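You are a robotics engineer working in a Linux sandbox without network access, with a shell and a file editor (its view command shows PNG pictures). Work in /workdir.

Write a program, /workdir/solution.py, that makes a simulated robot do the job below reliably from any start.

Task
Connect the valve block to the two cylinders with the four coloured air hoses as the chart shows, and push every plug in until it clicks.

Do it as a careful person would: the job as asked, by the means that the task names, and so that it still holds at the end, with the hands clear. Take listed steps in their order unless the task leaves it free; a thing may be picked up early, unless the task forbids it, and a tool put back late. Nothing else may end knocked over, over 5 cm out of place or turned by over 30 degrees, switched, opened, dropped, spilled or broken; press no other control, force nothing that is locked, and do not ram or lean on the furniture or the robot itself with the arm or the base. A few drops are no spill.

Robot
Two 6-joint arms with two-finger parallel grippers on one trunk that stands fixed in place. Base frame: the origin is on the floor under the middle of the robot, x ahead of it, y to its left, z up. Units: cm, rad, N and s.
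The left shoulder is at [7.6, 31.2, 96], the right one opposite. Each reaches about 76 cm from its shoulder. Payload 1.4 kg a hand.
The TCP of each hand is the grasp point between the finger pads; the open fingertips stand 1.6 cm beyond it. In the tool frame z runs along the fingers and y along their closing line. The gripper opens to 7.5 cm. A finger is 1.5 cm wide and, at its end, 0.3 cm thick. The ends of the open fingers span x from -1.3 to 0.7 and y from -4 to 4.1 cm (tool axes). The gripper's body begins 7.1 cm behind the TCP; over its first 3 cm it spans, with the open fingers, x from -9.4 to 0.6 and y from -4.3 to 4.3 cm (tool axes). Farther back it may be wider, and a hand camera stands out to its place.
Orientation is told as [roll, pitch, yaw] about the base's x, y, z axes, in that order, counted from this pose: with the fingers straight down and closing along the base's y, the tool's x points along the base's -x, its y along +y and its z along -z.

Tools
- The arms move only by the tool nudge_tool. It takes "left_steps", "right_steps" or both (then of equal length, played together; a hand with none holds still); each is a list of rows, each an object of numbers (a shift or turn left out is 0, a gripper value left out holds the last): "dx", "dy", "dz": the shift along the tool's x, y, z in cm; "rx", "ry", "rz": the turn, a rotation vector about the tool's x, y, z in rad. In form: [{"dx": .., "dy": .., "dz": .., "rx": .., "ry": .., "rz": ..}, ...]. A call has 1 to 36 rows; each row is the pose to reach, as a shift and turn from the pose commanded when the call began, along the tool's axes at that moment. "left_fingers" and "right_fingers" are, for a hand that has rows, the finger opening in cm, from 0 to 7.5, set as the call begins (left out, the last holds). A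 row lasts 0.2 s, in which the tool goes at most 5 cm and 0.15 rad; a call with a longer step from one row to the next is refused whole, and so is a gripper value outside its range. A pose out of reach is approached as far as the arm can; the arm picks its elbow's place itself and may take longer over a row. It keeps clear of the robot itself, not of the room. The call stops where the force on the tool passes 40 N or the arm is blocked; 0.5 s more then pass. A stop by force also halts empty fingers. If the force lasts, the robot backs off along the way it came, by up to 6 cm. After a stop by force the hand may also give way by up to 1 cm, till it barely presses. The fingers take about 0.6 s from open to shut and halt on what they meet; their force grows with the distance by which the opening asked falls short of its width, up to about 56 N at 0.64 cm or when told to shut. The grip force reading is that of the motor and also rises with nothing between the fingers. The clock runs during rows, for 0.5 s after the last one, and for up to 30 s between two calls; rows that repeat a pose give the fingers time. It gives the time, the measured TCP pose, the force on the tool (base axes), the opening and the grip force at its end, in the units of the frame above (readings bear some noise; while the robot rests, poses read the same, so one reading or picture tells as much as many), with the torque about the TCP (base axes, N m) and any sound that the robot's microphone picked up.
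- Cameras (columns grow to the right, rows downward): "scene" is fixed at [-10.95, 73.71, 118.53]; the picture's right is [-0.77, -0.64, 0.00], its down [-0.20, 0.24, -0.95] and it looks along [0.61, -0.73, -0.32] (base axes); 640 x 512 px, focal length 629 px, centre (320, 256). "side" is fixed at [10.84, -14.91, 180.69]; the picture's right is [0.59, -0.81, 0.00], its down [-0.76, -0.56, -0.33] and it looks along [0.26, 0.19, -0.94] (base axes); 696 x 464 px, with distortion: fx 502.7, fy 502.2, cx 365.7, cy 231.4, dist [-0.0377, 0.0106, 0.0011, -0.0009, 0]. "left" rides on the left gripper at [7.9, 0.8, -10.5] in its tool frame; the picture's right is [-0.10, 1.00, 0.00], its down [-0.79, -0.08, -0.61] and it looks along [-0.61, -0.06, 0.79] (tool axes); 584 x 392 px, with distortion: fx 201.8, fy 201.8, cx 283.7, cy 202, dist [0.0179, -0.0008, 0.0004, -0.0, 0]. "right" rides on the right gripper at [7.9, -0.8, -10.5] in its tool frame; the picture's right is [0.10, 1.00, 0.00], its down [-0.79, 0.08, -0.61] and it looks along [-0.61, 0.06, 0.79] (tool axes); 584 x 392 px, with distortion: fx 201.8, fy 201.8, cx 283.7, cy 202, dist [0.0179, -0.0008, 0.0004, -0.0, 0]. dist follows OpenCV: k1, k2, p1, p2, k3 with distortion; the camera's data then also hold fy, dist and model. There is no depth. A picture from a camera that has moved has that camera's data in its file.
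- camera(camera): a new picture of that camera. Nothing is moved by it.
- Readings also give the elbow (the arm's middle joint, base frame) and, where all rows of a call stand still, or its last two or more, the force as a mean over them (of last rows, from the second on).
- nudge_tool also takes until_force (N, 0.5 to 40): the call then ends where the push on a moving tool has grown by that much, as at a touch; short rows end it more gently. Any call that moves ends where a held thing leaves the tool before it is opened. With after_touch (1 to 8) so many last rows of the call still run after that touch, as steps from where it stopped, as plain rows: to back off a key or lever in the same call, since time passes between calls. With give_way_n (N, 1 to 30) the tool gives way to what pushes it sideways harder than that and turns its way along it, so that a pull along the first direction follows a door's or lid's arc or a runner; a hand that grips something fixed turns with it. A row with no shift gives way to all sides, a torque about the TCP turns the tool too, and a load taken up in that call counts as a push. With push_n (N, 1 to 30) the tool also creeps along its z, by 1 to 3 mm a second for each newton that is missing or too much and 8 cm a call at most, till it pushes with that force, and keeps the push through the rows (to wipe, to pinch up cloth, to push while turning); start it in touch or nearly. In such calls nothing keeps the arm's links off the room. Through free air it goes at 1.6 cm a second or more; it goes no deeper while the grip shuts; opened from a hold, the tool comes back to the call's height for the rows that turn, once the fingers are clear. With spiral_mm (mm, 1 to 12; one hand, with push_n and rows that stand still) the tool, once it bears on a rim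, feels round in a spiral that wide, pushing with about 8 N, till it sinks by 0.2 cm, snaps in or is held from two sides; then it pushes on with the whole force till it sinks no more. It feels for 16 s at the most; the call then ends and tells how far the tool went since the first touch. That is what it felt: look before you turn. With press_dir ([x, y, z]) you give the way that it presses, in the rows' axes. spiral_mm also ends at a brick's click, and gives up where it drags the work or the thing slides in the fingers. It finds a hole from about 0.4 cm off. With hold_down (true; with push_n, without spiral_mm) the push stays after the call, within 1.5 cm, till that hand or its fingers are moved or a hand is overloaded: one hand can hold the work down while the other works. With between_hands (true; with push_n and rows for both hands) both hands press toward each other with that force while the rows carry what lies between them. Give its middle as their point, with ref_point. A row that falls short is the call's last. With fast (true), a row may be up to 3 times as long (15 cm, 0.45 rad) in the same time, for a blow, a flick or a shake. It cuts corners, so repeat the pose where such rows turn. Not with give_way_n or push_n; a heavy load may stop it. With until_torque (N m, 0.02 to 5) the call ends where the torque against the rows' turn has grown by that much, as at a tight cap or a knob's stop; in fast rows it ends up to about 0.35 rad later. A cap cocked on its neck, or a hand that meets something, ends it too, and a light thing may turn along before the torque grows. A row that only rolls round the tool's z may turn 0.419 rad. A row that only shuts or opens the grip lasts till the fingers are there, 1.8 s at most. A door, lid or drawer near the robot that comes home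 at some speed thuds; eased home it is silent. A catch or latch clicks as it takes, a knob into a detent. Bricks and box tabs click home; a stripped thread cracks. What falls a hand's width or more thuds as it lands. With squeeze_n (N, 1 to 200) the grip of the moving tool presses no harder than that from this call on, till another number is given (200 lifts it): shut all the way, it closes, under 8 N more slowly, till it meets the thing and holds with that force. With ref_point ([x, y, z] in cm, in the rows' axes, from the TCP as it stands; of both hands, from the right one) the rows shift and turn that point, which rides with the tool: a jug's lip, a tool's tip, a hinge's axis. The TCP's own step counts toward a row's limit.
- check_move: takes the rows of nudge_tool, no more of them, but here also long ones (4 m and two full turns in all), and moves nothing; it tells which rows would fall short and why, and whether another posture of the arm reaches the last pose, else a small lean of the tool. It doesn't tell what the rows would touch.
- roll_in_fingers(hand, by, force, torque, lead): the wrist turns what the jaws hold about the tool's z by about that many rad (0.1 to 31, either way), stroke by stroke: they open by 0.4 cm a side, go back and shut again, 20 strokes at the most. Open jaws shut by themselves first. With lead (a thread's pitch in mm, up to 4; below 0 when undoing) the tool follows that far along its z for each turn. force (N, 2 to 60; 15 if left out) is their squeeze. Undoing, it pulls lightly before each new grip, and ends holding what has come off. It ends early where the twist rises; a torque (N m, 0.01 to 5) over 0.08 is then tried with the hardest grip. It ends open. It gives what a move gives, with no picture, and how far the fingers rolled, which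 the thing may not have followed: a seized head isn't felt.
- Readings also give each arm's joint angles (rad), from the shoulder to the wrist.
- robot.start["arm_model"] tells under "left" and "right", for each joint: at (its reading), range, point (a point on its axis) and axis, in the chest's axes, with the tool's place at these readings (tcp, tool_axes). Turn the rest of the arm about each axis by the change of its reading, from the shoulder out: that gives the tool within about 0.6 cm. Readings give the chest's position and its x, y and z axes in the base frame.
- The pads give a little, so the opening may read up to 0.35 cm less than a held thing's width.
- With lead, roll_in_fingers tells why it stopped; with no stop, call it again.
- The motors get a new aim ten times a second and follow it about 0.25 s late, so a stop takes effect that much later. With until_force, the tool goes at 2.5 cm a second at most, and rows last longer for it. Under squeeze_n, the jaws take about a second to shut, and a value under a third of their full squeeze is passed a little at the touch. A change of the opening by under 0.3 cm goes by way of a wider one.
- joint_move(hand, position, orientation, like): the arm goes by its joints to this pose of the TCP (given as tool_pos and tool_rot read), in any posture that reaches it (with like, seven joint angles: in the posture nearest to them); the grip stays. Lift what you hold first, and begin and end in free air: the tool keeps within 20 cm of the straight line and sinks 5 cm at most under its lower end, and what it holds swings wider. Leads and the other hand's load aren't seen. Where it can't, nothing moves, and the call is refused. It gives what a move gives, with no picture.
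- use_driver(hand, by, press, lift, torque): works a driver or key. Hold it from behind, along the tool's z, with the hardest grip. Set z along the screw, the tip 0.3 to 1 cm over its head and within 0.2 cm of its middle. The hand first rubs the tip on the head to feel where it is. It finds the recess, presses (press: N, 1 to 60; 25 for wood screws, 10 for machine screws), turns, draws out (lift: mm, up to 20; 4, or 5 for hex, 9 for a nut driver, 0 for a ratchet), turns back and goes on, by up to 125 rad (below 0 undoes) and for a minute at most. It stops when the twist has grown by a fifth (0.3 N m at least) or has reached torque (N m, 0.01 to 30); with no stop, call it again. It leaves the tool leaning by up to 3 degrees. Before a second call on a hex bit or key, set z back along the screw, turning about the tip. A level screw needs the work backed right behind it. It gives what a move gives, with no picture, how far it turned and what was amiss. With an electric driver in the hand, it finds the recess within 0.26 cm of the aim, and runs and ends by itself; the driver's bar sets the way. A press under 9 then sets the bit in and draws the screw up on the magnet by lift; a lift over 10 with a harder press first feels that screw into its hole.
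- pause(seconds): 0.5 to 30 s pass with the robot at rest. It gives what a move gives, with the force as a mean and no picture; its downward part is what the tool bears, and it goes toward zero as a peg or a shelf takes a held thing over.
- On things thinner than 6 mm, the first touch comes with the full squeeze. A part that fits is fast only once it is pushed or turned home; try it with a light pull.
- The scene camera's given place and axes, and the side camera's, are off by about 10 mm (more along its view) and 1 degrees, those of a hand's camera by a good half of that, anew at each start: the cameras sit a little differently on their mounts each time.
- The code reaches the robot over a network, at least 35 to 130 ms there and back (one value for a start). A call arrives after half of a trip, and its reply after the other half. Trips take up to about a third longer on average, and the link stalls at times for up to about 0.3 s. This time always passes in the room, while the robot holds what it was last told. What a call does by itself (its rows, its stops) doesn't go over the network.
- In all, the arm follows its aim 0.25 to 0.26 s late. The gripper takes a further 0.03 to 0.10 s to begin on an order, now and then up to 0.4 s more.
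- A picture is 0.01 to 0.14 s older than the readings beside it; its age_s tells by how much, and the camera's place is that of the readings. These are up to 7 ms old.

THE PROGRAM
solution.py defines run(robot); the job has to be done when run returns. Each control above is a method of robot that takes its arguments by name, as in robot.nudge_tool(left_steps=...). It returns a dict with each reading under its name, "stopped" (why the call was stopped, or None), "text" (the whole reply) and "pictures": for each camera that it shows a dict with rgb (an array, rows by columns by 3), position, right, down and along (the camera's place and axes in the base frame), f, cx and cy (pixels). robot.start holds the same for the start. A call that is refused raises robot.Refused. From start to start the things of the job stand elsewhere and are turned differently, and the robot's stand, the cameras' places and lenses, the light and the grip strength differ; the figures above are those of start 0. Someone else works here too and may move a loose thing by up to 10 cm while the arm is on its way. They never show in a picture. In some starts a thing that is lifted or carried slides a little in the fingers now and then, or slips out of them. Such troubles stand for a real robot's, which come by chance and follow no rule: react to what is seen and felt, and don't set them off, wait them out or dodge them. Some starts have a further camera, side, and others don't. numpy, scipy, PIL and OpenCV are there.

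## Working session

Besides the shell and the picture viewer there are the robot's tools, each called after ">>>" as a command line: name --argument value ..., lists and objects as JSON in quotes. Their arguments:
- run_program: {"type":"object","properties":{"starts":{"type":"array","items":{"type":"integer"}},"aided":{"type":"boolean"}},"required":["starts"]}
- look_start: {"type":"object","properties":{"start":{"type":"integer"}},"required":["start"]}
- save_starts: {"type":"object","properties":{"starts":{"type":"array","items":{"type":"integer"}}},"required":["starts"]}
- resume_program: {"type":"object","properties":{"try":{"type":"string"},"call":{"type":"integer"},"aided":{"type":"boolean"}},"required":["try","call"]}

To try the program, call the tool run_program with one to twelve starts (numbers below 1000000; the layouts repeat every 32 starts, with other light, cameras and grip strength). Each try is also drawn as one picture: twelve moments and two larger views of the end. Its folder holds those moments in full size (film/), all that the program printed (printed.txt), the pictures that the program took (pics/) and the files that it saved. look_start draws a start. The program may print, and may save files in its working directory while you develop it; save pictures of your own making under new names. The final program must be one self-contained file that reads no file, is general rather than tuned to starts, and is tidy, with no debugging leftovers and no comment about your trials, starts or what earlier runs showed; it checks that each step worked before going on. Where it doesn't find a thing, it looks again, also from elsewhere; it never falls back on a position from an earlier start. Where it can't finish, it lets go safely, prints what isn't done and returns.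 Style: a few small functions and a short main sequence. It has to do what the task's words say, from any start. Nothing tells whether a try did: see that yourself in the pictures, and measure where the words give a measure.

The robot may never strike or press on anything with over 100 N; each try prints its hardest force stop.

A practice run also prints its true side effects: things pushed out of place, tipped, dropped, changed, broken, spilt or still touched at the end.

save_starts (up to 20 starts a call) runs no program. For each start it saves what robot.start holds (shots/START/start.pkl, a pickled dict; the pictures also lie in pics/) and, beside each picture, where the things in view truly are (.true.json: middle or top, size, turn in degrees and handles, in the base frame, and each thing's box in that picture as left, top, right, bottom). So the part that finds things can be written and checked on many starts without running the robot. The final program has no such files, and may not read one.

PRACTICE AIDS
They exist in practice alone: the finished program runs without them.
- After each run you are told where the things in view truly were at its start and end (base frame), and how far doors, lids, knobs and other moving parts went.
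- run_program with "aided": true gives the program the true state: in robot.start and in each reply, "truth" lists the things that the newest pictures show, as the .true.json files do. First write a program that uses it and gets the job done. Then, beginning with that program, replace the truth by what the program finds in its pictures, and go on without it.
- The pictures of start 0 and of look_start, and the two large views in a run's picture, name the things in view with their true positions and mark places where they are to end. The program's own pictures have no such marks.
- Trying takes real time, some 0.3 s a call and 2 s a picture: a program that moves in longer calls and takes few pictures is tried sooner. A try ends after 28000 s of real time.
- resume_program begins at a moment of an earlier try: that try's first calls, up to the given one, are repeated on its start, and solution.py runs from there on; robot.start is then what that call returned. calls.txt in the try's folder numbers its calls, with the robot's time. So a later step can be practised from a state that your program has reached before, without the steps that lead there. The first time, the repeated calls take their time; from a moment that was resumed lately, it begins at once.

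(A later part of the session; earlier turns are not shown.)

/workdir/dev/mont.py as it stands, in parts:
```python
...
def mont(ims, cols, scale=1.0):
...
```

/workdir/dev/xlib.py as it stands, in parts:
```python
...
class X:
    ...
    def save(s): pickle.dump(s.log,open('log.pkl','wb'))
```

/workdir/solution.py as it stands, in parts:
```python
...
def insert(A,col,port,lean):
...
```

```bash
cd /workdir; ls; ls dev runs; cat solution.py
```

```text
dev
pics
runs
shots
solution.py
start0
dev:
__pycache__
blk.py
core.py
geo.py
mont.py
out
plug.py
t1.py
t2.py
t3.py
t4.py
t5.py
t6.py
xlib.py

runs:
003_start0
004_start15
005_start0
005_start1
005_start11
005_start24
005_start26
005_start4
006_start10
006_start11
007_start10
import sys; sys.path.insert(0,'/workdir/dev')
from plug import *
import pickle
np.set_printoptions(precision=2,suppress=True,linewidth=200)
def show(A,tag,r):
    T=A.pose(); print(tag,T[:3,3],'F',A.get('force'),'w',A.get('grip_width'),A.get('grasp_force'),r['stopped'],{k:v for k,v in r.items() if not k.startswith(('left_','right_','chest','truth','text','pictures','stopped','left j','right j'))})
def truth(A,col):
    print([ (t['centre'],t.get('yaw'),t.get('tilt')) for t in A.state['truth'] if t['name']==col+' plug'])
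def film(A,tag):
    LOG.append(('fix',tag,A.robot.camera(camera='scene')['pictures']['scene']['rgb'],A.robot.camera(camera='side')['pictures']['side']['rgb']))
def pick(A,col,near,lean=0.55):
    x=np.array(near,float)
    for back,up in ((5,12),(1.5,3.5)):
        d=np.array([np.cos(x[3]),np.sin(x[3]),0]); A.go(hand_pose(x[:3]-back*d+[0,0,up],x[3],lean),fingers=4.2)
        pic=A.look('hover'); F=find_plugs(pic,col); print([(round(e,2),p) for e,p in F]); e,x=min(F,key=lambda f:np.linalg.norm(f[1][:2]-x[:2]))
    d=np.array([np.cos(x[3]),np.sin(x[3]),0]); P=x[:3]-0.5*d
    show(A,'above',A.go(hand_pose(P+[0,0,2],x[3],lean)))
    show(A,'down',A.go(hand_pose(P+[0,0,0.75],x[3],lean),step=0.5)); A.look('down')
    show(A,'shut',A.nudge([np.zeros(6)]*3,fingers=0)); A.look('shut')
    held=inv(A.pose())@plug_pose(x); 
    show(A,'lift',A.go(hand_pose(P+[0,0,6],x[3],lean))); truth(A,col)
    return lean
def inhand(A,col,lean):
    pic=A.look('held'); colour_maps(pic)
    to=inv(A.eye())@inv(hand_pose((0,0,0),0,lean)); m=np.array([0.5,0,-0.7,0,0,np.pi/6])
    e,x=fit_plug(pic,col,m,m,np.array([.7,.15,.5,.03,.2,.1]),to,12); print('held',round(e,2),x[:3],np.degrees(x[3:]))
    return pic,inv(hand_pose((0,0,0),0,lean))@plug_pose(np.r_[x[:5],0])
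def insert(A,col,port,lean):
    y=PORTS[port]
    A.go(hand_pose((-9,y,7),0,lean)); pic,H=inhand(A,col,lean); film(A,'carried')
    for dist in (5.5,4.0,4.0):
        goal=frame((-dist,y,PORT_Z))@inv(H); A.go(goal,step=1.5); pic,H=inhand(A,col,lean); print('plug at',gap(frame((0,y,PORT_Z)),pic.tool@H),pic.marks)
    d=H[:3,0]
    r=A.nudge([np.zeros(6)]*5,push_n=20,spiral_mm=4,press_dir=[float(v) for v in d]); show(A,'push',r); print(r['text'][-700:]); truth(A,col)
    pic,H=inhand(A,col,lean); print('plug at',gap(frame((0,y,PORT_Z)),pic.tool@H),pic.marks); film(A,'in')
    show(A,'open',A.nudge([np.zeros(6)]*3,fingers=3.2))
    T=A.pose(); show(A,'away',A.go(frame((-1,0,4))@T,frame((-6,0,10))@T)); A.look('after'); truth(A,col); film(A,'after')
def run(robot):
    st=dict(robot.start); L,R=Arm(robot,'left',st),Arm(robot,'right',st)
    try:
        park(R); calibrate(L)
        lean=pick(L,'yellow',(-5,22.8,.6,.1,0,0)); insert(L,'yellow','2',lean)
    finally:
        pickle.dump(LOG,open('log.pkl','wb'))
```

```bash
cd /workdir; cat dev/blk.py dev/core.py
```

```text
import cv2, numpy as np
from scipy.optimize import least_squares
from scipy.spatial.transform import Rotation
TABLE=74.0
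PORT_Z=4.3
PORTS={'A':18.8,'B':13.2,'1':6.3,'2':2.1,'3':-2.1,'4':-6.3,'C':-13.2,'D':-18.8}
BODIES=(('CLAMP',16,5.0,(.27,.27,.27)),('VALVES',0,8.9,(1.,1.,1.)),('LIFT',-16,5.0,(.33,.58,.64)))
def frame(pos=(0,0,0),turn=(0,0,0)):
    T=np.eye(4); T[:3,:3]=Rotation.from_rotvec(turn).as_matrix(); T[:3,3]=pos; return T
def inv(T):
    I=np.eye(4); I[:3,:3]=T[:3,:3].T; I[:3,3]=-T[:3,3]@T[:3,:3]; return I
def apply(T,P): return np.asarray(P,float)@T[:3,:3].T+T[:3,3]
def gap(A,B):
    D=inv(A)@B; return np.r_[D[:3,3],Rotation.from_matrix(D[:3,:3]).as_rotvec()]
def shift(x): return frame(x[:3],x[3:6])
class Picture:
    def __init__(s,p):
        s.K=np.array([[p['f'],0,p['cx']],[0,p.get('fy',p['f']),p['cy']],[0,0,1.]]); s.dist=np.array(p.get('dist',np.zeros(5)),float)
        rgb=p['rgb'].astype(np.float32); g=rgb.mean(2)
        plain=(np.ptp(rgb,axis=2)<0.3*g)&(g>np.percentile(g,40))
        s.rgb=rgb/np.median(rgb[plain],axis=0)
        u,_,v=np.linalg.svd(np.array([p['right'],p['down'],p['along']],float).T)
        s.read=np.eye(4); s.read[:3,:3]=u@v; s.read[:3,3]=p['position']
    def pixels(s,V):
        z=np.maximum(V[...,2],1e-3); x=V[...,0]/z; y=V[...,1]/z; k1,k2,p1,p2,k3=s.dist; r=np.minimum(x*x+y*y,6); g=1+r*(k1+r*(k2+r*k3))
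        return np.stack([s.K[0,0]*(x*g+2*p1*x*y+p2*(r+2*x*x))+s.K[0,2],s.K[1,1]*(y*g+p1*(r+2*y*y)+2*p2*x*y)+s.K[1,2]],-1)
    def rays(s,uv):
        u=cv2.undistortPoints(np.asarray(uv,float).reshape(-1,1,2),s.K,s.dist).reshape(-1,2)
        return np.c_[u,np.ones(len(u))]
    def sample(s,V,img=None):
        uv=s.pixels(V).astype(np.float32)
        return cv2.remap(s.rgb if img is None else img,uv[...,0],uv[...,1],cv2.INTER_LINEAR)
FACE_Y,FACE_Z=(22.,-22.),(8.5,-1.)
def draw_face(k):
    n=40; im=np.full((round(9.5*n),44*n,3),0.85,np.float32)
    def px(y,z): return int(round((22-y)*n-.5)),int(round((8.5-z)*n-.5))
    def box(y,z,w,h,c): cv2.rectangle(im,px(y+w/2,z+h/2),px(y-w/2,z-h/2),c,-1)
    def text(t,y,z,w,h):
        g=np.zeros((120,100*len(t)),np.uint8); cv2.putText(g,t,(10,100),cv2.FONT_HERSHEY_SIMPLEX,3,255,12)
        a,b,c,d=cv2.boundingRect(g); g=cv2.resize(g[b:b+d,a:a+c],(round(w*n),round(h*n)),interpolation=cv2.INTER_AREA)/255
        u,v=px(y+w/2,z+h/2); im[v:v+g.shape[0],u:u+g.shape[1]]*=1-0.8*g[...,None]
    for name,y,half,c in BODIES:
        box(y,3.9,2*half,7.8,c); box(y,PORT_Z-3.15,7,1.35,(1.25,)*3); text(name,y,PORT_Z-3.15,{'LIFT':2.5,'CLAMP':4.2,'VALVES':4.5}[name],0.85)
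    for name,y in PORTS.items():
        box(y,PORT_Z+2.3,1.7,1.7,(1.3,)*3); text(name,y,PORT_Z+2.3,0.75 if name.isdigit() else 1.0,1.1)
        cv2.fillPoly(im,[np.array([px(y+1.1*np.sin(a),PORT_Z+1.1*np.cos(a)) for a in np.arange(6)*np.pi/3])],(1.0,.78,.36))
        cv2.circle(im,px(y,PORT_Z),round(.6*n),(1.,)*3 if name.isdigit() else (.6,)*3,-1); cv2.circle(im,px(y,PORT_Z),round(.42*n),(.22,)*3,-1)
    return cv2.resize(im,(44*k,round(9.5*k)),interpolation=cv2.INTER_AREA)
def face_grid(k,margin_y=0,margin_z=0):
    y=22+margin_y-(np.arange(round((44+2*margin_y)*k))+.5)/k; z=8.5+margin_z-(np.arange(round((9.5+2*margin_z)*k))+.5)/k
    Y,Z=np.meshgrid(y,z); return np.stack([0*Y,Y,Z],-1)
def search_block(pic,cam):
    """coarse search: returns (score, block pose in camera)"""
    k=2; tpl=cv2.GaussianBlur(draw_face(k),(0,0),0.5); G=face_grid(k,20,12); img=cv2.GaussianBlur(pic.rgb,(0,0),1.3); best=[]
    for x in np.arange(41,66,1.5):
        for yaw in np.radians(np.arange(-20,21,5)):
            for roll in np.radians((-6,-3,0,3,6)):
                T=inv(cam)@frame((x,0,TABLE),(roll,0,yaw))
                m=cv2.matchTemplate(pic.sample(apply(T,G),img),tpl,cv2.TM_CCOEFF_NORMED); _,v,_,(a,b)=cv2.minMaxLoc(m)
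                best.append((v,T@frame((0,20-a/k,12-b/k))))
    return max(best,key=lambda b:b[0])
K=10
FACE=cv2.GaussianBlur(draw_face(K),(0,0),0.8)
MARKS=[(y,PORT_Z,1.2,1.2) for y in PORTS.values()]+[(y,PORT_Z+2.3,1.1,1.1) for y in PORTS.values()]+[(y+d,PORT_Z-3.2,1.3,0.9) for _,y,_,_ in BODIES for d in (-2.8,0,2.8)]
def match_marks(pic,T,reach,least=0.6):
    n=round(reach*K); flat=pic.sample(apply(T,face_grid(K,n/K,n/K))); P=[];Q=[];S=[];I=[]
    for i,(y,z,w,h) in enumerate(MARKS):
        a,b,c,d=(round(v*K) for v in (22-y-w,22-y+w,8.5-z-h,8.5-z+h))
        m=cv2.matchTemplate(flat[c:d+2*n,a:b+2*n],FACE[c:d,a:b],cv2.TM_CCOEFF_NORMED); _,v,_,(u,r)=cv2.minMaxLoc(m)
        if v>least and 0<u<2*n and 0<r<2*n:
            du=.5*(m[r,u-1]-m[r,u+1])/(m[r,u-1]-2*v+m[r,u+1]-1e-9); dr=.5*(m[r-1,u]-m[r+1,u])/(m[r-1,u]-2*v+m[r+1,u]-1e-9)
            P.append((0,y,z)); Q.append((0,y-(u+du-n)/K,z-(r+dr-n)/K)); S.append(v); I.append(i)
    return np.reshape(P,(-1,3)),pic.pixels(apply(T,np.reshape(Q,(-1,3)))),np.array(S),np.array(I)
def track_block(pic,T0,sig=(1.5,0.06),reaches=(1.6,0.7,0.4)):
    T=T0; x=np.zeros(6); C0=inv(T0); sig=np.repeat(sig,3)
    for reach in reaches:
        P,uv,S,I=match_marks(pic,T,reach)
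        if len(P)<4: return None
        sc=0.4+reach*0.5
        def res(x):
            e=(pic.pixels(apply(inv(C0@shift(x)),P))-uv)/sc; n=np.linalg.norm(e,axis=1,keepdims=True)+1e-9
            return np.r_[(e*np.sqrt(np.log1p(n*n))/n).ravel()*1.5,x/sig]
        x=least_squares(res,x,x_scale=sig,method='lm').x; T=inv(C0@shift(x))
    e=pic.pixels(apply(T,P))-uv; ok=np.linalg.norm(e,axis=1)<1.3
    return T,P[ok],uv[ok],I[ok],e[ok],S[ok]
import cv2
import numpy as np
from scipy.optimize import least_squares
from scipy.spatial.transform import Rotation
from blk import *

DOWN = np.diag([-1.0, 1.0, -1.0])
TIP = np.array([0.62, 0.15, 1.22])
LOG = []


def spin(w):
    return cv2.Rodrigues(np.asarray(w, float))[0]


def frame(pos=(0, 0, 0), turn=(0, 0, 0)):
    T = np.eye(4)
    T[:3, :3] = spin(turn)
    T[:3, 3] = pos
    return T


def shift(x):
    return frame(x[:3], x[3:6])


def gap(A, B):
    D = inv(A) @ B
    return np.r_[D[:3, 3], Rotation.from_matrix(D[:3, :3]).as_rotvec()]


def hinge(point, turn):
    T = frame(turn=turn)
    T[:3, 3] = point - T[:3, :3] @ point
    return T


def hand_pose(pos, yaw, lean):
    T = frame(pos)
    T[:3, :3] = spin((0, 0, yaw)) @ spin((0, -lean, 0)) @ DOWN
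    return T


def solve(residual, x, steps=6, eps=1e-3):
    for _ in range(steps):
        r = residual(x)
        J = np.array([(residual(x + d) - r) / eps for d in np.eye(len(x)) * eps]).T
        step = np.linalg.lstsq(J, r, rcond=None)[0]
        x = x - step
        if abs(step).max() < 0.01:
            break
    return x, J


def soften(e):
    n = np.linalg.norm(e, axis=1, keepdims=True) + 1e-9
    return (e * np.sqrt(np.log1p(n * n)) / n).ravel()


class Arm:
    MEAN = np.r_[47.5, 0, 0, 0, 0, 0, -0.014, 0.008, 0, 0, 0, 0.012, -0.002, 0.01, np.zeros(6)]
    SPREAD = np.r_[20, 20, 0.3, 0.4, 0.005, 0.005, 0.012, 0.012, 0.05, 0.035, 0.06, 0.004, 0.004, 0.006, 0.5, 0.5, 1.0, 0.007, 0.007, 0.007]
    PLAY = np.r_[0.1, 0.1, 0.1, 0.004, 0.004, 0.004]

    def __init__(self, robot, name, state):
        self.robot, self.name, self.state = robot, name, state
        self.side = 1 if name == 'left' else -1
        model = robot.start['arm_model'][name]
        self.used = [j for j, a in enumerate(model['axis']) if np.any(a)]
        self.axes = np.array(model['axis'])[self.used]
        self.axes /= np.linalg.norm(self.axes, axis=1, keepdims=True)
        chest = np.array(robot.start['chest position'])
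        self.points = np.array(model['point'])[self.used] + chest
        self.zero = np.array(model['at'])[self.used]
        self.limits = np.array(model['range'])[self.used]
        self.rest = frame(chest + model['tcp'], Rotation.from_matrix(np.transpose(model['tool_axes'])).as_rotvec())
        self.mount = frame((7.92, 0.77 * self.side, -10.42))
        self.mount[:3, :3] = self.read_pose()[:3, :3].T @ Picture(robot.start['pictures'][name]).read[:3, :3]
        self.x, self.root = self.MEAN.copy(), np.diag(self.SPREAD)

    def get(self, key):
        return np.array(self.state[f'{self.name}_{key}'])

    def joints(self):
        return self.get('joint angles')[self.used]

    def read_pose(self):
        T = frame(self.get('tool_pos'))
        T[:3, :3] = Rotation.from_euler('xyz', self.get('tool_rot')).as_matrix() @ DOWN
        return T

    def forward(self, q):
        T, axes, points = np.eye(4), [], []
        for axis, point, angle in zip(self.axes, self.points, q - self.zero):
            axes.append(T[:3, :3] @ axis)
            points.append(apply(T, point))
            T = T @ hinge(point, axis * angle)
        return T @ self.rest, np.array(axes), np.array(points)

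    def inverse(self, T, margin=0.0):
        away = T[:2, 3] - self.points[0, :2]
        q = np.array([self.axes[0, 2] * np.arctan2(away[1], away[0]), 1.2, 1.5, 0.2, 1.57, 0])
        q[0] += self.zero[0] - self.axes[0, 2] * np.arctan2(*(self.points[3, :2] - self.points[0, :2])[::-1])
        for _ in range(25):
            F, axes, points = self.forward(q)
            e = np.r_[T[:3, 3] - F[:3, 3], 20 * Rotation.from_matrix(T[:3, :3] @ F[:3, :3].T).as_rotvec()]
            if np.linalg.norm(e) < 0.05:
                return q, True
            J = np.r_[np.cross(axes, F[:3, 3] - points).T, 20 * axes.T]
            step = np.linalg.solve(J.T @ J + np.eye(6), J.T @ e)
            q = np.clip(q + step * min(1, 0.5 / abs(step).max()), self.limits[:, 0] + margin, self.limits[:, 1] - margin)
        return q, False

    def correction(self, x, links):
        """Takes a pose as the motors read it to where it truly is in the block's frame."""
        F, axes, points = links
        lever = 0.6 * points[4] + 0.4 * F[:3, 3] - points
        load = (lever[:, 0] * axes[:, 1] - lever[:, 1] * axes[:, 0]) / 30
        T = inv(frame((x[0], x[1], TABLE + x[3]), (x[4], x[5], x[2])))
        for axis, point, angle in zip(axes[1:], points[1:], x[6:11] + np.r_[x[11:14], 0, 0] * load[1:]):
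            T = T @ hinge(point, axis * angle)
        return T

    def eye(self, x=None):
        return self.mount @ shift((self.x if x is None else x)[14:20])

    def pose(self):
        return self.correction(self.x, self.forward(self.joints())) @ self.read_pose()

    def to_read(self, T, margin=0.0):
        read, ok = inv(self.correction(self.x, self.forward(self.joints()))) @ T, False
        for _ in range(2):
            q, ok = self.inverse(read, margin)
            read = inv(self.correction(self.x, self.forward(q))) @ T
        return read, ok

    def reaches(self, T):
        return self.to_read(T, 0.1)[1]

    def nudge(self, rows, fingers=None, **options):
        rows = [dict(zip(('dx', 'dy', 'dz', 'rx', 'ry', 'rz'), map(float, row))) for row in rows]
        if fingers is not None:
            options[self.name + '_fingers'] = float(fingers)
        reply = self.robot.nudge_tool(**{self.name + '_steps': rows}, **options)
        LOG.append(('nudge', self.name, dict(reply)))
        self.state.update(reply)
        return reply

    def go_read(self, *goals, step=3.0, **options):
        path = [self.read_pose()]
        for goal in goals:
            last = path[-1]
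            d = gap(last, goal)
            n = int(np.ceil(max(np.linalg.norm(d[:3]) / step, np.linalg.norm(d[3:]) / min(0.13, 0.05 * step), 0.5)))
            path += [last @ shift(d * k / n) for k in range(1, n + 1)]
        for k in range(0, len(path) - 1, 36):
            reply = self.nudge([gap(path[k], T) for T in path[k + 1:k + 37]], **options)
            if reply['stopped']:
                break
        return reply

    def go(self, *goals, **options):
        return self.go_read(*(self.to_read(T)[0] for T in goals), **options)

    def learn(self, residual, extra=0):
        """Updates the error model with a measurement; `extra` counts unknowns that belong to this measurement alone."""
        n = len(self.x)
        z, J = solve(lambda z: np.r_[residual(self.x + self.root @ z[:n], z[n:]), z], np.zeros(n + extra))
        self.x = self.x + self.root @ z[:n]
        self.root = self.root @ np.linalg.cholesky(np.linalg.inv(J.T @ J)[:n, :n])
        return z[n:]

    def shoot(self, tag=''):
        reply = self.robot.camera(camera=self.name)
        LOG.append(('cam', self.name, dict(reply), dict(self.state), tag))
        return self.develop(reply['pictures'][self.name])

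    def develop(self, raw):
        pic = Picture(raw)
        pic.links, pic.opening = self.forward(self.joints()), float(self.get('grip_width'))
        pic.tool_read = pic.read @ inv(self.mount)
        self.place(pic)
        return pic

    def place(self, pic, play=np.zeros(6)):
        pic.tool = self.correction(self.x, pic.links) @ pic.tool_read @ shift(play * self.PLAY)
        pic.pose = pic.tool @ self.eye()

    def register(self, pic, guess=None, least=7):
        """Places the picture by the block's face if that is in view, and learns from it."""
        seen = track_block(pic, inv(pic.pose) if guess is None else guess, *(((0.7, 0.02), (1.0, 0.5)) if guess is None else ((3, 0.15),)))
        pic.marks = 0 if seen is None else len(seen[1])
        if pic.marks < least:
            return False
        points, pixels = seen[1:3]

        def residual(x, play):
            T = self.correction(x, pic.links) @ pic.tool_read @ shift(play * self.PLAY) @ self.eye(x)
            return (pic.pixels(apply(inv(T), points)) - pixels).ravel() / 0.4
        self.place(pic, self.learn(residual, 6))
        return True

    def look(self, tag=''):
        pic = self.shoot(tag)
        self.register(pic)
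        LOG[-1] += (pic.pose, pic.tool, pic.marks)
        return pic


def fingertip(bright, pixel, down):
    k, side = 4, np.array([-down[1], down[0]])
    a, b = np.meshgrid(np.arange(-28, 28, 1 / k), np.arange(-45, 28, 1 / k))
    uv = (pixel + a[..., None] * side + b[..., None] * down).astype(np.float32)
    patch = cv2.remap(bright, uv[..., 0], uv[..., 1], cv2.INTER_CUBIC)
    level = (np.percentile(patch[:20 * k], 8) + np.percentile(patch[-15 * k:], 30)) / 2
    n, labels, stats, _ = cv2.connectedComponentsWithStats((patch < level).astype(np.uint8))
    finger = labels == 1 + np.argmax(stats[1:, 4] * (stats[1:, 1] == 0))
    row = np.nonzero(finger.sum(1) >= 1.5 * k)[0][-1]
    return pixel + (np.nonzero(finger[row - k:row + 1])[1].mean() / k - 28) * side + (row / k - 45) * down


def learn_fingertips(arm, pics):
    bright = np.sort([p.rgb.max(2) for p in pics], axis=0)[-2]
    tips = TIP * [[1, -1, 1], [1, 1, 1]] + [[0, -pics[0].opening / 2, 0], [0, pics[0].opening / 2, 0]]
    guess = pics[0].pixels(apply(inv(arm.eye()), tips))
    across = (guess[1] - guess[0]) / np.linalg.norm(guess[1] - guess[0])
    seen = np.array([fingertip(bright, p, np.array([across[1], -across[0]])) for p in guess])
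    arm.learn(lambda x, _: (pics[0].pixels(apply(inv(arm.eye(x)), tips)) - seen).ravel() / 0.3)
    return seen, guess, pics[0].pixels(apply(inv(arm.eye()), tips)) - seen


def calibrate(arm):
    s = arm.side
    arm.go_read(hand_pose((33, 25 * s, 99), 0, 0.3), hand_pose((34, 8 * s, 93), 0, 0.55), step=4, fingers=7.5)
    pic = arm.shoot('survey')
    score, guess = search_block(pic, pic.read)
    ok = arm.register(pic, guess)
    print(arm.name, 'block', score, ok, pic.marks, arm.x[:3])
    pics = [pic]
    y0 = -arm.x[1]
    for x, y, z, yaw, lean in ((-10, 2, 14, 0, 0.1), (-11, -4, 12, 0.4, 0.6), (-9, 4, 9, 0, 0.55), (-10, 16, 12, -0.45, 0.3), (-13, 18, 16, 0.1, -0.1), (-12, 24, 14, -0.3, 0.7)):
        arm.go(hand_pose((x, s * y + y0 / 2, z), s * yaw, lean))
        pics.append(arm.look('cal'))
    print([p.marks for p in pics], learn_fingertips(arm, pics)[2].ravel())
    print(arm.x[:4], np.degrees(arm.x[6:11]), arm.x[14:17])


def park(arm):
    arm.go_read(hand_pose((32, 32 * arm.side, 98), 0, 0.2), hand_pose((28, 44 * arm.side, 99), 0, 0), step=4)
```

```bash
cd /workdir; cat dev/plug.py dev/mont.py; ls runs/007_start10 runs/007_start10/*
```

```text
from core import *
HUES = {'red': (1, 14), 'yellow': (49, 9), 'green': (140, 25), 'blue': (221, 13), 'brass': (38, 14)}
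GEO = dict(R=1.01, L=2.32, nutR=0.94, nutL=0.63, bootR=0.47, bootL=0.75, hose=0.3)


def colour_maps(pic):
    rgb = cv2.GaussianBlur(pic.rgb, (0, 0), 0.5)
    top, chroma = rgb.max(2), np.ptp(rgb, axis=2)
    hue = cv2.cvtColor(rgb, cv2.COLOR_RGB2HSV)[..., 0]
    vivid = np.clip((chroma / (top + 0.08) - 0.36) / 0.1, 0, 1)
    near = np.ones((5, 5), np.uint8)
    pic.maps = {}
    for name, (middle, width) in HUES.items():
        like = np.clip((width - abs((hue - middle + 180) % 360 - 180)) / 4 + 0.5, 0, 1)
        peak = cv2.dilate(like * vivid * chroma, near)
        pic.maps[name] = like * np.clip((chroma / np.maximum(peak, 0.1) - 0.5) * 2 + 0.5, 0, 1) * np.clip(peak / 0.1 - 0.5, 0, 1)
    pic.dark = np.clip((0.5 - top) / 0.15, 0, 1) * np.clip((0.2 - chroma) / 0.08, 0, 1)
    pic.hue = hue


def prism(radius, back, front, sides):
    a = np.arange(sides) * 2 * np.pi / sides
    return np.array([(x, radius * np.cos(t), radius * np.sin(t)) for x in (back, front) for t in a])


def parts(g=GEO):
    h = g['L'] / 2
    return [prism(g['nutR'], h, h + g['nutL'], 6), prism(g['R'], -h, h, 6), prism(g['bootR'], -h - g['bootL'], -h, 10), prism(g['hose'], -h - g['bootL'] - 1.2, -h - g['bootL'], 8)]


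PARTS = parts()


def cover(corners, pixels):
    hull = corners[cv2.convexHull(corners.astype(np.float32), returnPoints=False)[:, 0]]
    edge = np.roll(hull, -1, axis=0) - hull
    normal = edge[:, ::-1] * [1, -1] / (np.linalg.norm(edge, axis=1, keepdims=True) + 1e-9)
    outside = (normal @ pixels.T - (normal * hull).sum(1)[:, None]).max(0)
    return np.clip(0.5 - outside / 2, 0, 1)


def render(pic, T, pixels, P=PARTS):
    """Shares of nut, body, boot and hose in each pixel, for a plug at T in the camera's frame."""
    shares = np.array([cover(pic.pixels(apply(T, part)), pixels) for part in P])
    free = np.ones(len(pixels))
    for k in (3, 2, 1, 0) if T[:3, 0] @ T[:3, 3] > 0 else (0, 1, 2, 3):
        shares[k] = np.minimum(shares[k], free)
        free -= shares[k]
    return shares


def plug_pose(x):
    T = frame(x[:3])
    T[:3, :3] = spin((0, 0, x[3])) @ spin((0, -x[4], 0)) @ spin((x[5], 0, 0))
    return T


def window(pic, T, reach=2.9):
    u, v = pic.pixels(T[:3, 3])
    r = reach * pic.K[0, 0] * np.linalg.norm(T[:3, 3]) / T[2, 3] ** 2
    U, V = np.meshgrid(np.arange(max(0, int(u - r)), min(pic.rgb.shape[1], int(u + r) + 1)), np.arange(max(0, int(v - r)), min(pic.rgb.shape[0], int(v + r) + 1)))
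    keep = (U - u) ** 2 + (V - v) ** 2 < r * r
    return np.c_[U[keep], V[keep]]


def misfit(pic, colour, T, px, P=PARTS):
    nut, body, boot, hose = render(pic, T, px, P)
    at = (px[:, 1], px[:, 0])
    own, brass, dark = pic.maps[colour][at], pic.maps['brass'][at], pic.dark[at]
    if colour == 'yellow':
        return np.r_[nut + body + hose - np.maximum(own, brass), 0.7 * boot * (1 - dark), 0.3 * nut * (own - brass + 0.5).clip(0, 1)]
    return np.r_[body + hose - own, 0.7 * boot * (1 - dark), 0.7 * (nut - brass)]


def fit_plug(pic, colour, start, mean, spread, to_camera, steps=8):
    px = window(pic, to_camera @ plug_pose(start), 2.7)
    z, _ = solve(lambda z: np.r_[misfit(pic, colour, to_camera @ plug_pose(mean + z * spread), px), z], (start - mean) / spread, steps, 1e-2)
    x = mean + z * spread
    T = to_camera @ plug_pose(x)
    return (misfit(pic, colour, T, px) ** 2).sum() / max(render(pic, T, px)[:2].sum(), 1), x


def find_plugs(pic, colour, z0=0.6):
    if not hasattr(pic, 'maps'):
        colour_maps(pic)
    depth = cv2.distanceTransform((pic.maps[colour] > 0.5).astype(np.uint8), cv2.DIST_L2, 5)
    v, u = np.nonzero((depth >= cv2.dilate(depth, np.ones((5, 5)))) & (depth > 2.2))
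    if not len(u):
        return []
    rays = pic.rays(np.c_[u, v]) @ pic.pose[:3, :3].T
    reach = (z0 - pic.pose[2, 3]) / np.minimum(rays[:, 2], -1e-3)
    spots, radius = pic.pose[:3, 3] + rays * reach[:, None], depth[v, u] * reach / pic.K[0, 0]
    found, tried, to_camera = [], [], inv(pic.pose)
    for i in np.argsort(-radius):
        if not 0.55 < radius[i] < 2.2 or reach[i] > 45 or any(np.linalg.norm(spots[i] - s) < 1.8 for s in tried):
            continue
        tried.append(spots[i])
        px = window(pic, to_camera @ frame(spots[i]), 2.7)
        guesses = [np.r_[spots[i], yaw, 0, 0] for yaw in np.radians(np.arange(-180, 180, 20))]
        guesses.sort(key=lambda g: (misfit(pic, colour, to_camera @ plug_pose(g), px) ** 2).sum())
        found.append(min((fit_plug(pic, colour, g, g, np.array([1, 1, 0.3, 0.4, 0.05, 0.1]), to_camera) for g in guesses[:2]), key=lambda f: f[0]))
    return sorted(found, key=lambda f: f[0])
import pickle, numpy as np, cv2, sys
def mont(ims, cols, scale=1.0):
    h=max(i.shape[0] for i in ims); w=max(i.shape[1] for i in ims)
    rows=(len(ims)+cols-1)//cols
    M=np.zeros((rows*h,cols*w,3),np.uint8)
    for k,i in enumerate(ims):
        M[k//cols*h:k//cols*h+i.shape[0],k%cols*w:k%cols*w+i.shape[1]]=i
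    if scale!=1: M=cv2.resize(M,None,fx=scale,fy=scale,interpolation=cv2.INTER_AREA if scale<1 else cv2.INTER_CUBIC)
    return M
runs/007_start10/calls.txt
runs/007_start10/film.png
runs/007_start10/log.pkl
runs/007_start10/printed.txt
runs/007_start10/solution.py

runs/007_start10:
calls.txt
film
film.png
log.pkl
pics
printed.txt
solution.py

runs/007_start10/film:
00_0s.png
01_5s.png
02_10s.png
03_16s.png
04_25s.png
05_30s.png
06_36s.png
07_36s.png
08_60s.png
09_60s.png
10_64s.png
11_64s.png

runs/007_start10/pics:
000_left.json
000_left.png
000_right.json
000_right.png
000_scene.json
000_scene.png
000_side.json
000_side.png
003_left.json
003_left.png
006_left.json
006_left.png
009_left.json
009_left.png
011_left.json
011_left.png
013_left.json
013_left.png
016_left.json
016_left.png
018_left.json
018_left.png
020_left.json
020_left.png
023_left.json
023_left.png
027_left.json
027_left.png
029_left.json
029_left.png
033_left.json
033_left.png
034_scene.json
034_scene.png
035_side.json
035_side.png
037_left.json
037_left.png
039_left.json
039_left.png
041_left.json
041_left.png
044_left.json
044_left.png
045_scene.json
045_scene.png
046_side.json
046_side.png
049_left.json
049_left.png
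050_scene.json
050_scene.png
051_side.json
051_side.png
```

```bash
cd /workdir; cat runs/007_start10/printed.txt | cut -c1-400; cat > dev/t7.py <<'E'
import sys; sys.path.insert(0,'/workdir/dev')
from mont import *
from PIL import Image
d='runs/007_start10/pics/'
ims=[np.array(Image.open(d+n+'_left.png').convert('RGB'))[::-1,::-1][60:300,170:430] for n in ('027','029','033','037','041','044')]
Image.fromarray(mont(ims,3,2)).save('dev/out/a.png')
E
python3 dev/t7.py
```

```text
left block 0.7921420931816101 True 25 [45.43 -3.13 -0.07]
[25, 20, 22, 20, 11, 21, 24] [-0.    0.01  0.02  0.  ]
[46.73 -1.81  0.    0.29] [-1.06  0.8   2.07  1.08  4.36] [-0.18  0.62  0.48]
[(np.float64(0.05), array([-5.12, 29.25,  0.23,  0.1 ,  0.01,  0.07])), (np.float64(0.22), array([-4.18, 22.92,  0.45, -3.06,  0.1 , -0.04]))]
[(np.float64(0.07), array([-5.19, 22.71,  0.77,  0.03, -0.09, -0.03])), (np.float64(0.13), array([-5.77, 28.89,  0.77,  0.08, -0.07, -0.01]))]
above [-5.85 22.68  2.79] F [-0.2  0.6 -0.9] w 4.19 0.1 None {'time': 29.2}
down [-5.5  22.69  1.61] F [ 0.4 -0.2  0.9] w 4.19 0.0 None {'time': 30.4}
shut [-5.57 22.74  1.54] F [-0.4  0.6  0.6] w 1.91 59.8 None {'time': 32.1}
lift [-5.96 22.9   6.26] F [ 2.6 -1.4 -2.8] w 1.91 60.0 None {'time': 33.4}
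[([43.2, 27.2, 75.0], -85.0, 90), ([43.3, 20.8, 79.6], 153.0, 88)]
held 0.25 [ 0.45  0.04 -0.66] [ 0.95  2.74 24.16]
held 0.44 [ 0.4   0.02 -0.57] [ 0.45  5.04 26.67]
plug at [-5.61 -0.06  0.1  -0.   -0.04 -0.01] 19
held 0.45 [ 0.49  0.03 -0.65] [ 0.85  3.88 27.83]
plug at [-4.04 -0.11 -0.08  0.    0.01  0.  ] 20
held 0.45 [ 0.46  0.03 -0.64] [ 0.93  3.67 28.19]
plug at [-4.1  -0.1  -0.09  0.    0.01 -0.  ] 20
push [-3.08  2.27  4.33] F [-7.4 -2.5  3.8] w 1.91 59.9 None {'time': 59.9, 'the left tool went since the first touch': [0.19, 0.12, -0.03]}
91
left_grasp_force: 59.9
left_joint angles: [0.684, 0.923, 0.0, 1.232, 0.733, 1.749, 0.508]
left_elbow: [23.87, 15.35, 112.02]
right_tool_pos: [28.07, -43.81, 99.16]
right_tool_rot: [-0.002, -0.009, -0.005]
right_force: [-0.8, -0.3, 0.0]
right_mean force: [-0.24, 0.23, -0.18]
right_ft_torque: [0.0, -0.04, 0.02]
right_grip_width: 7.52
right_grasp_force: 0.0
right_joint angles: [-0.483, 0.094, 0.0, 1.679, 1.361, 1.567, -0.478]
right_elbow: [10.03, -32.2, 122.45]
left joints allow a turn about the tool's z of: [2.618, -1.571]
the left tool went since the first touch: [0.19, 0.12, -0.03]
chest position: [-0.03, -0.01, 96.02]
chest axes: [[1.0, 0.0, 0.0003], [0.0, 1.0, 0.0], [-0.0003, 0.0, 1.0]]
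[([37.1, 15.9, 75.0], -41.0, 90), ([45.4, -0.1, 77.5], 164.0, 74)]
held 0.37 [ 0.51  0.02 -0.74] [ 0.94  1.53 18.64]
plug at [-3.31 -0.12 -0.8   0.06  0.25 -0.06] 19
open [-2.89  1.85  4.36] F [-9.7 -2.1  2.9] w 3.18 0.1 None {'time': 62.1}
away [-4.85  2.11 14.14] F [ 3.7 -2.5 -0.6] w 3.19 0.1 None {'time': 63.7}
[([37.3, 15.8, 74.9], 73.0, 90), ([44.8, 1.5, 74.9], 2.0, 90)]
```

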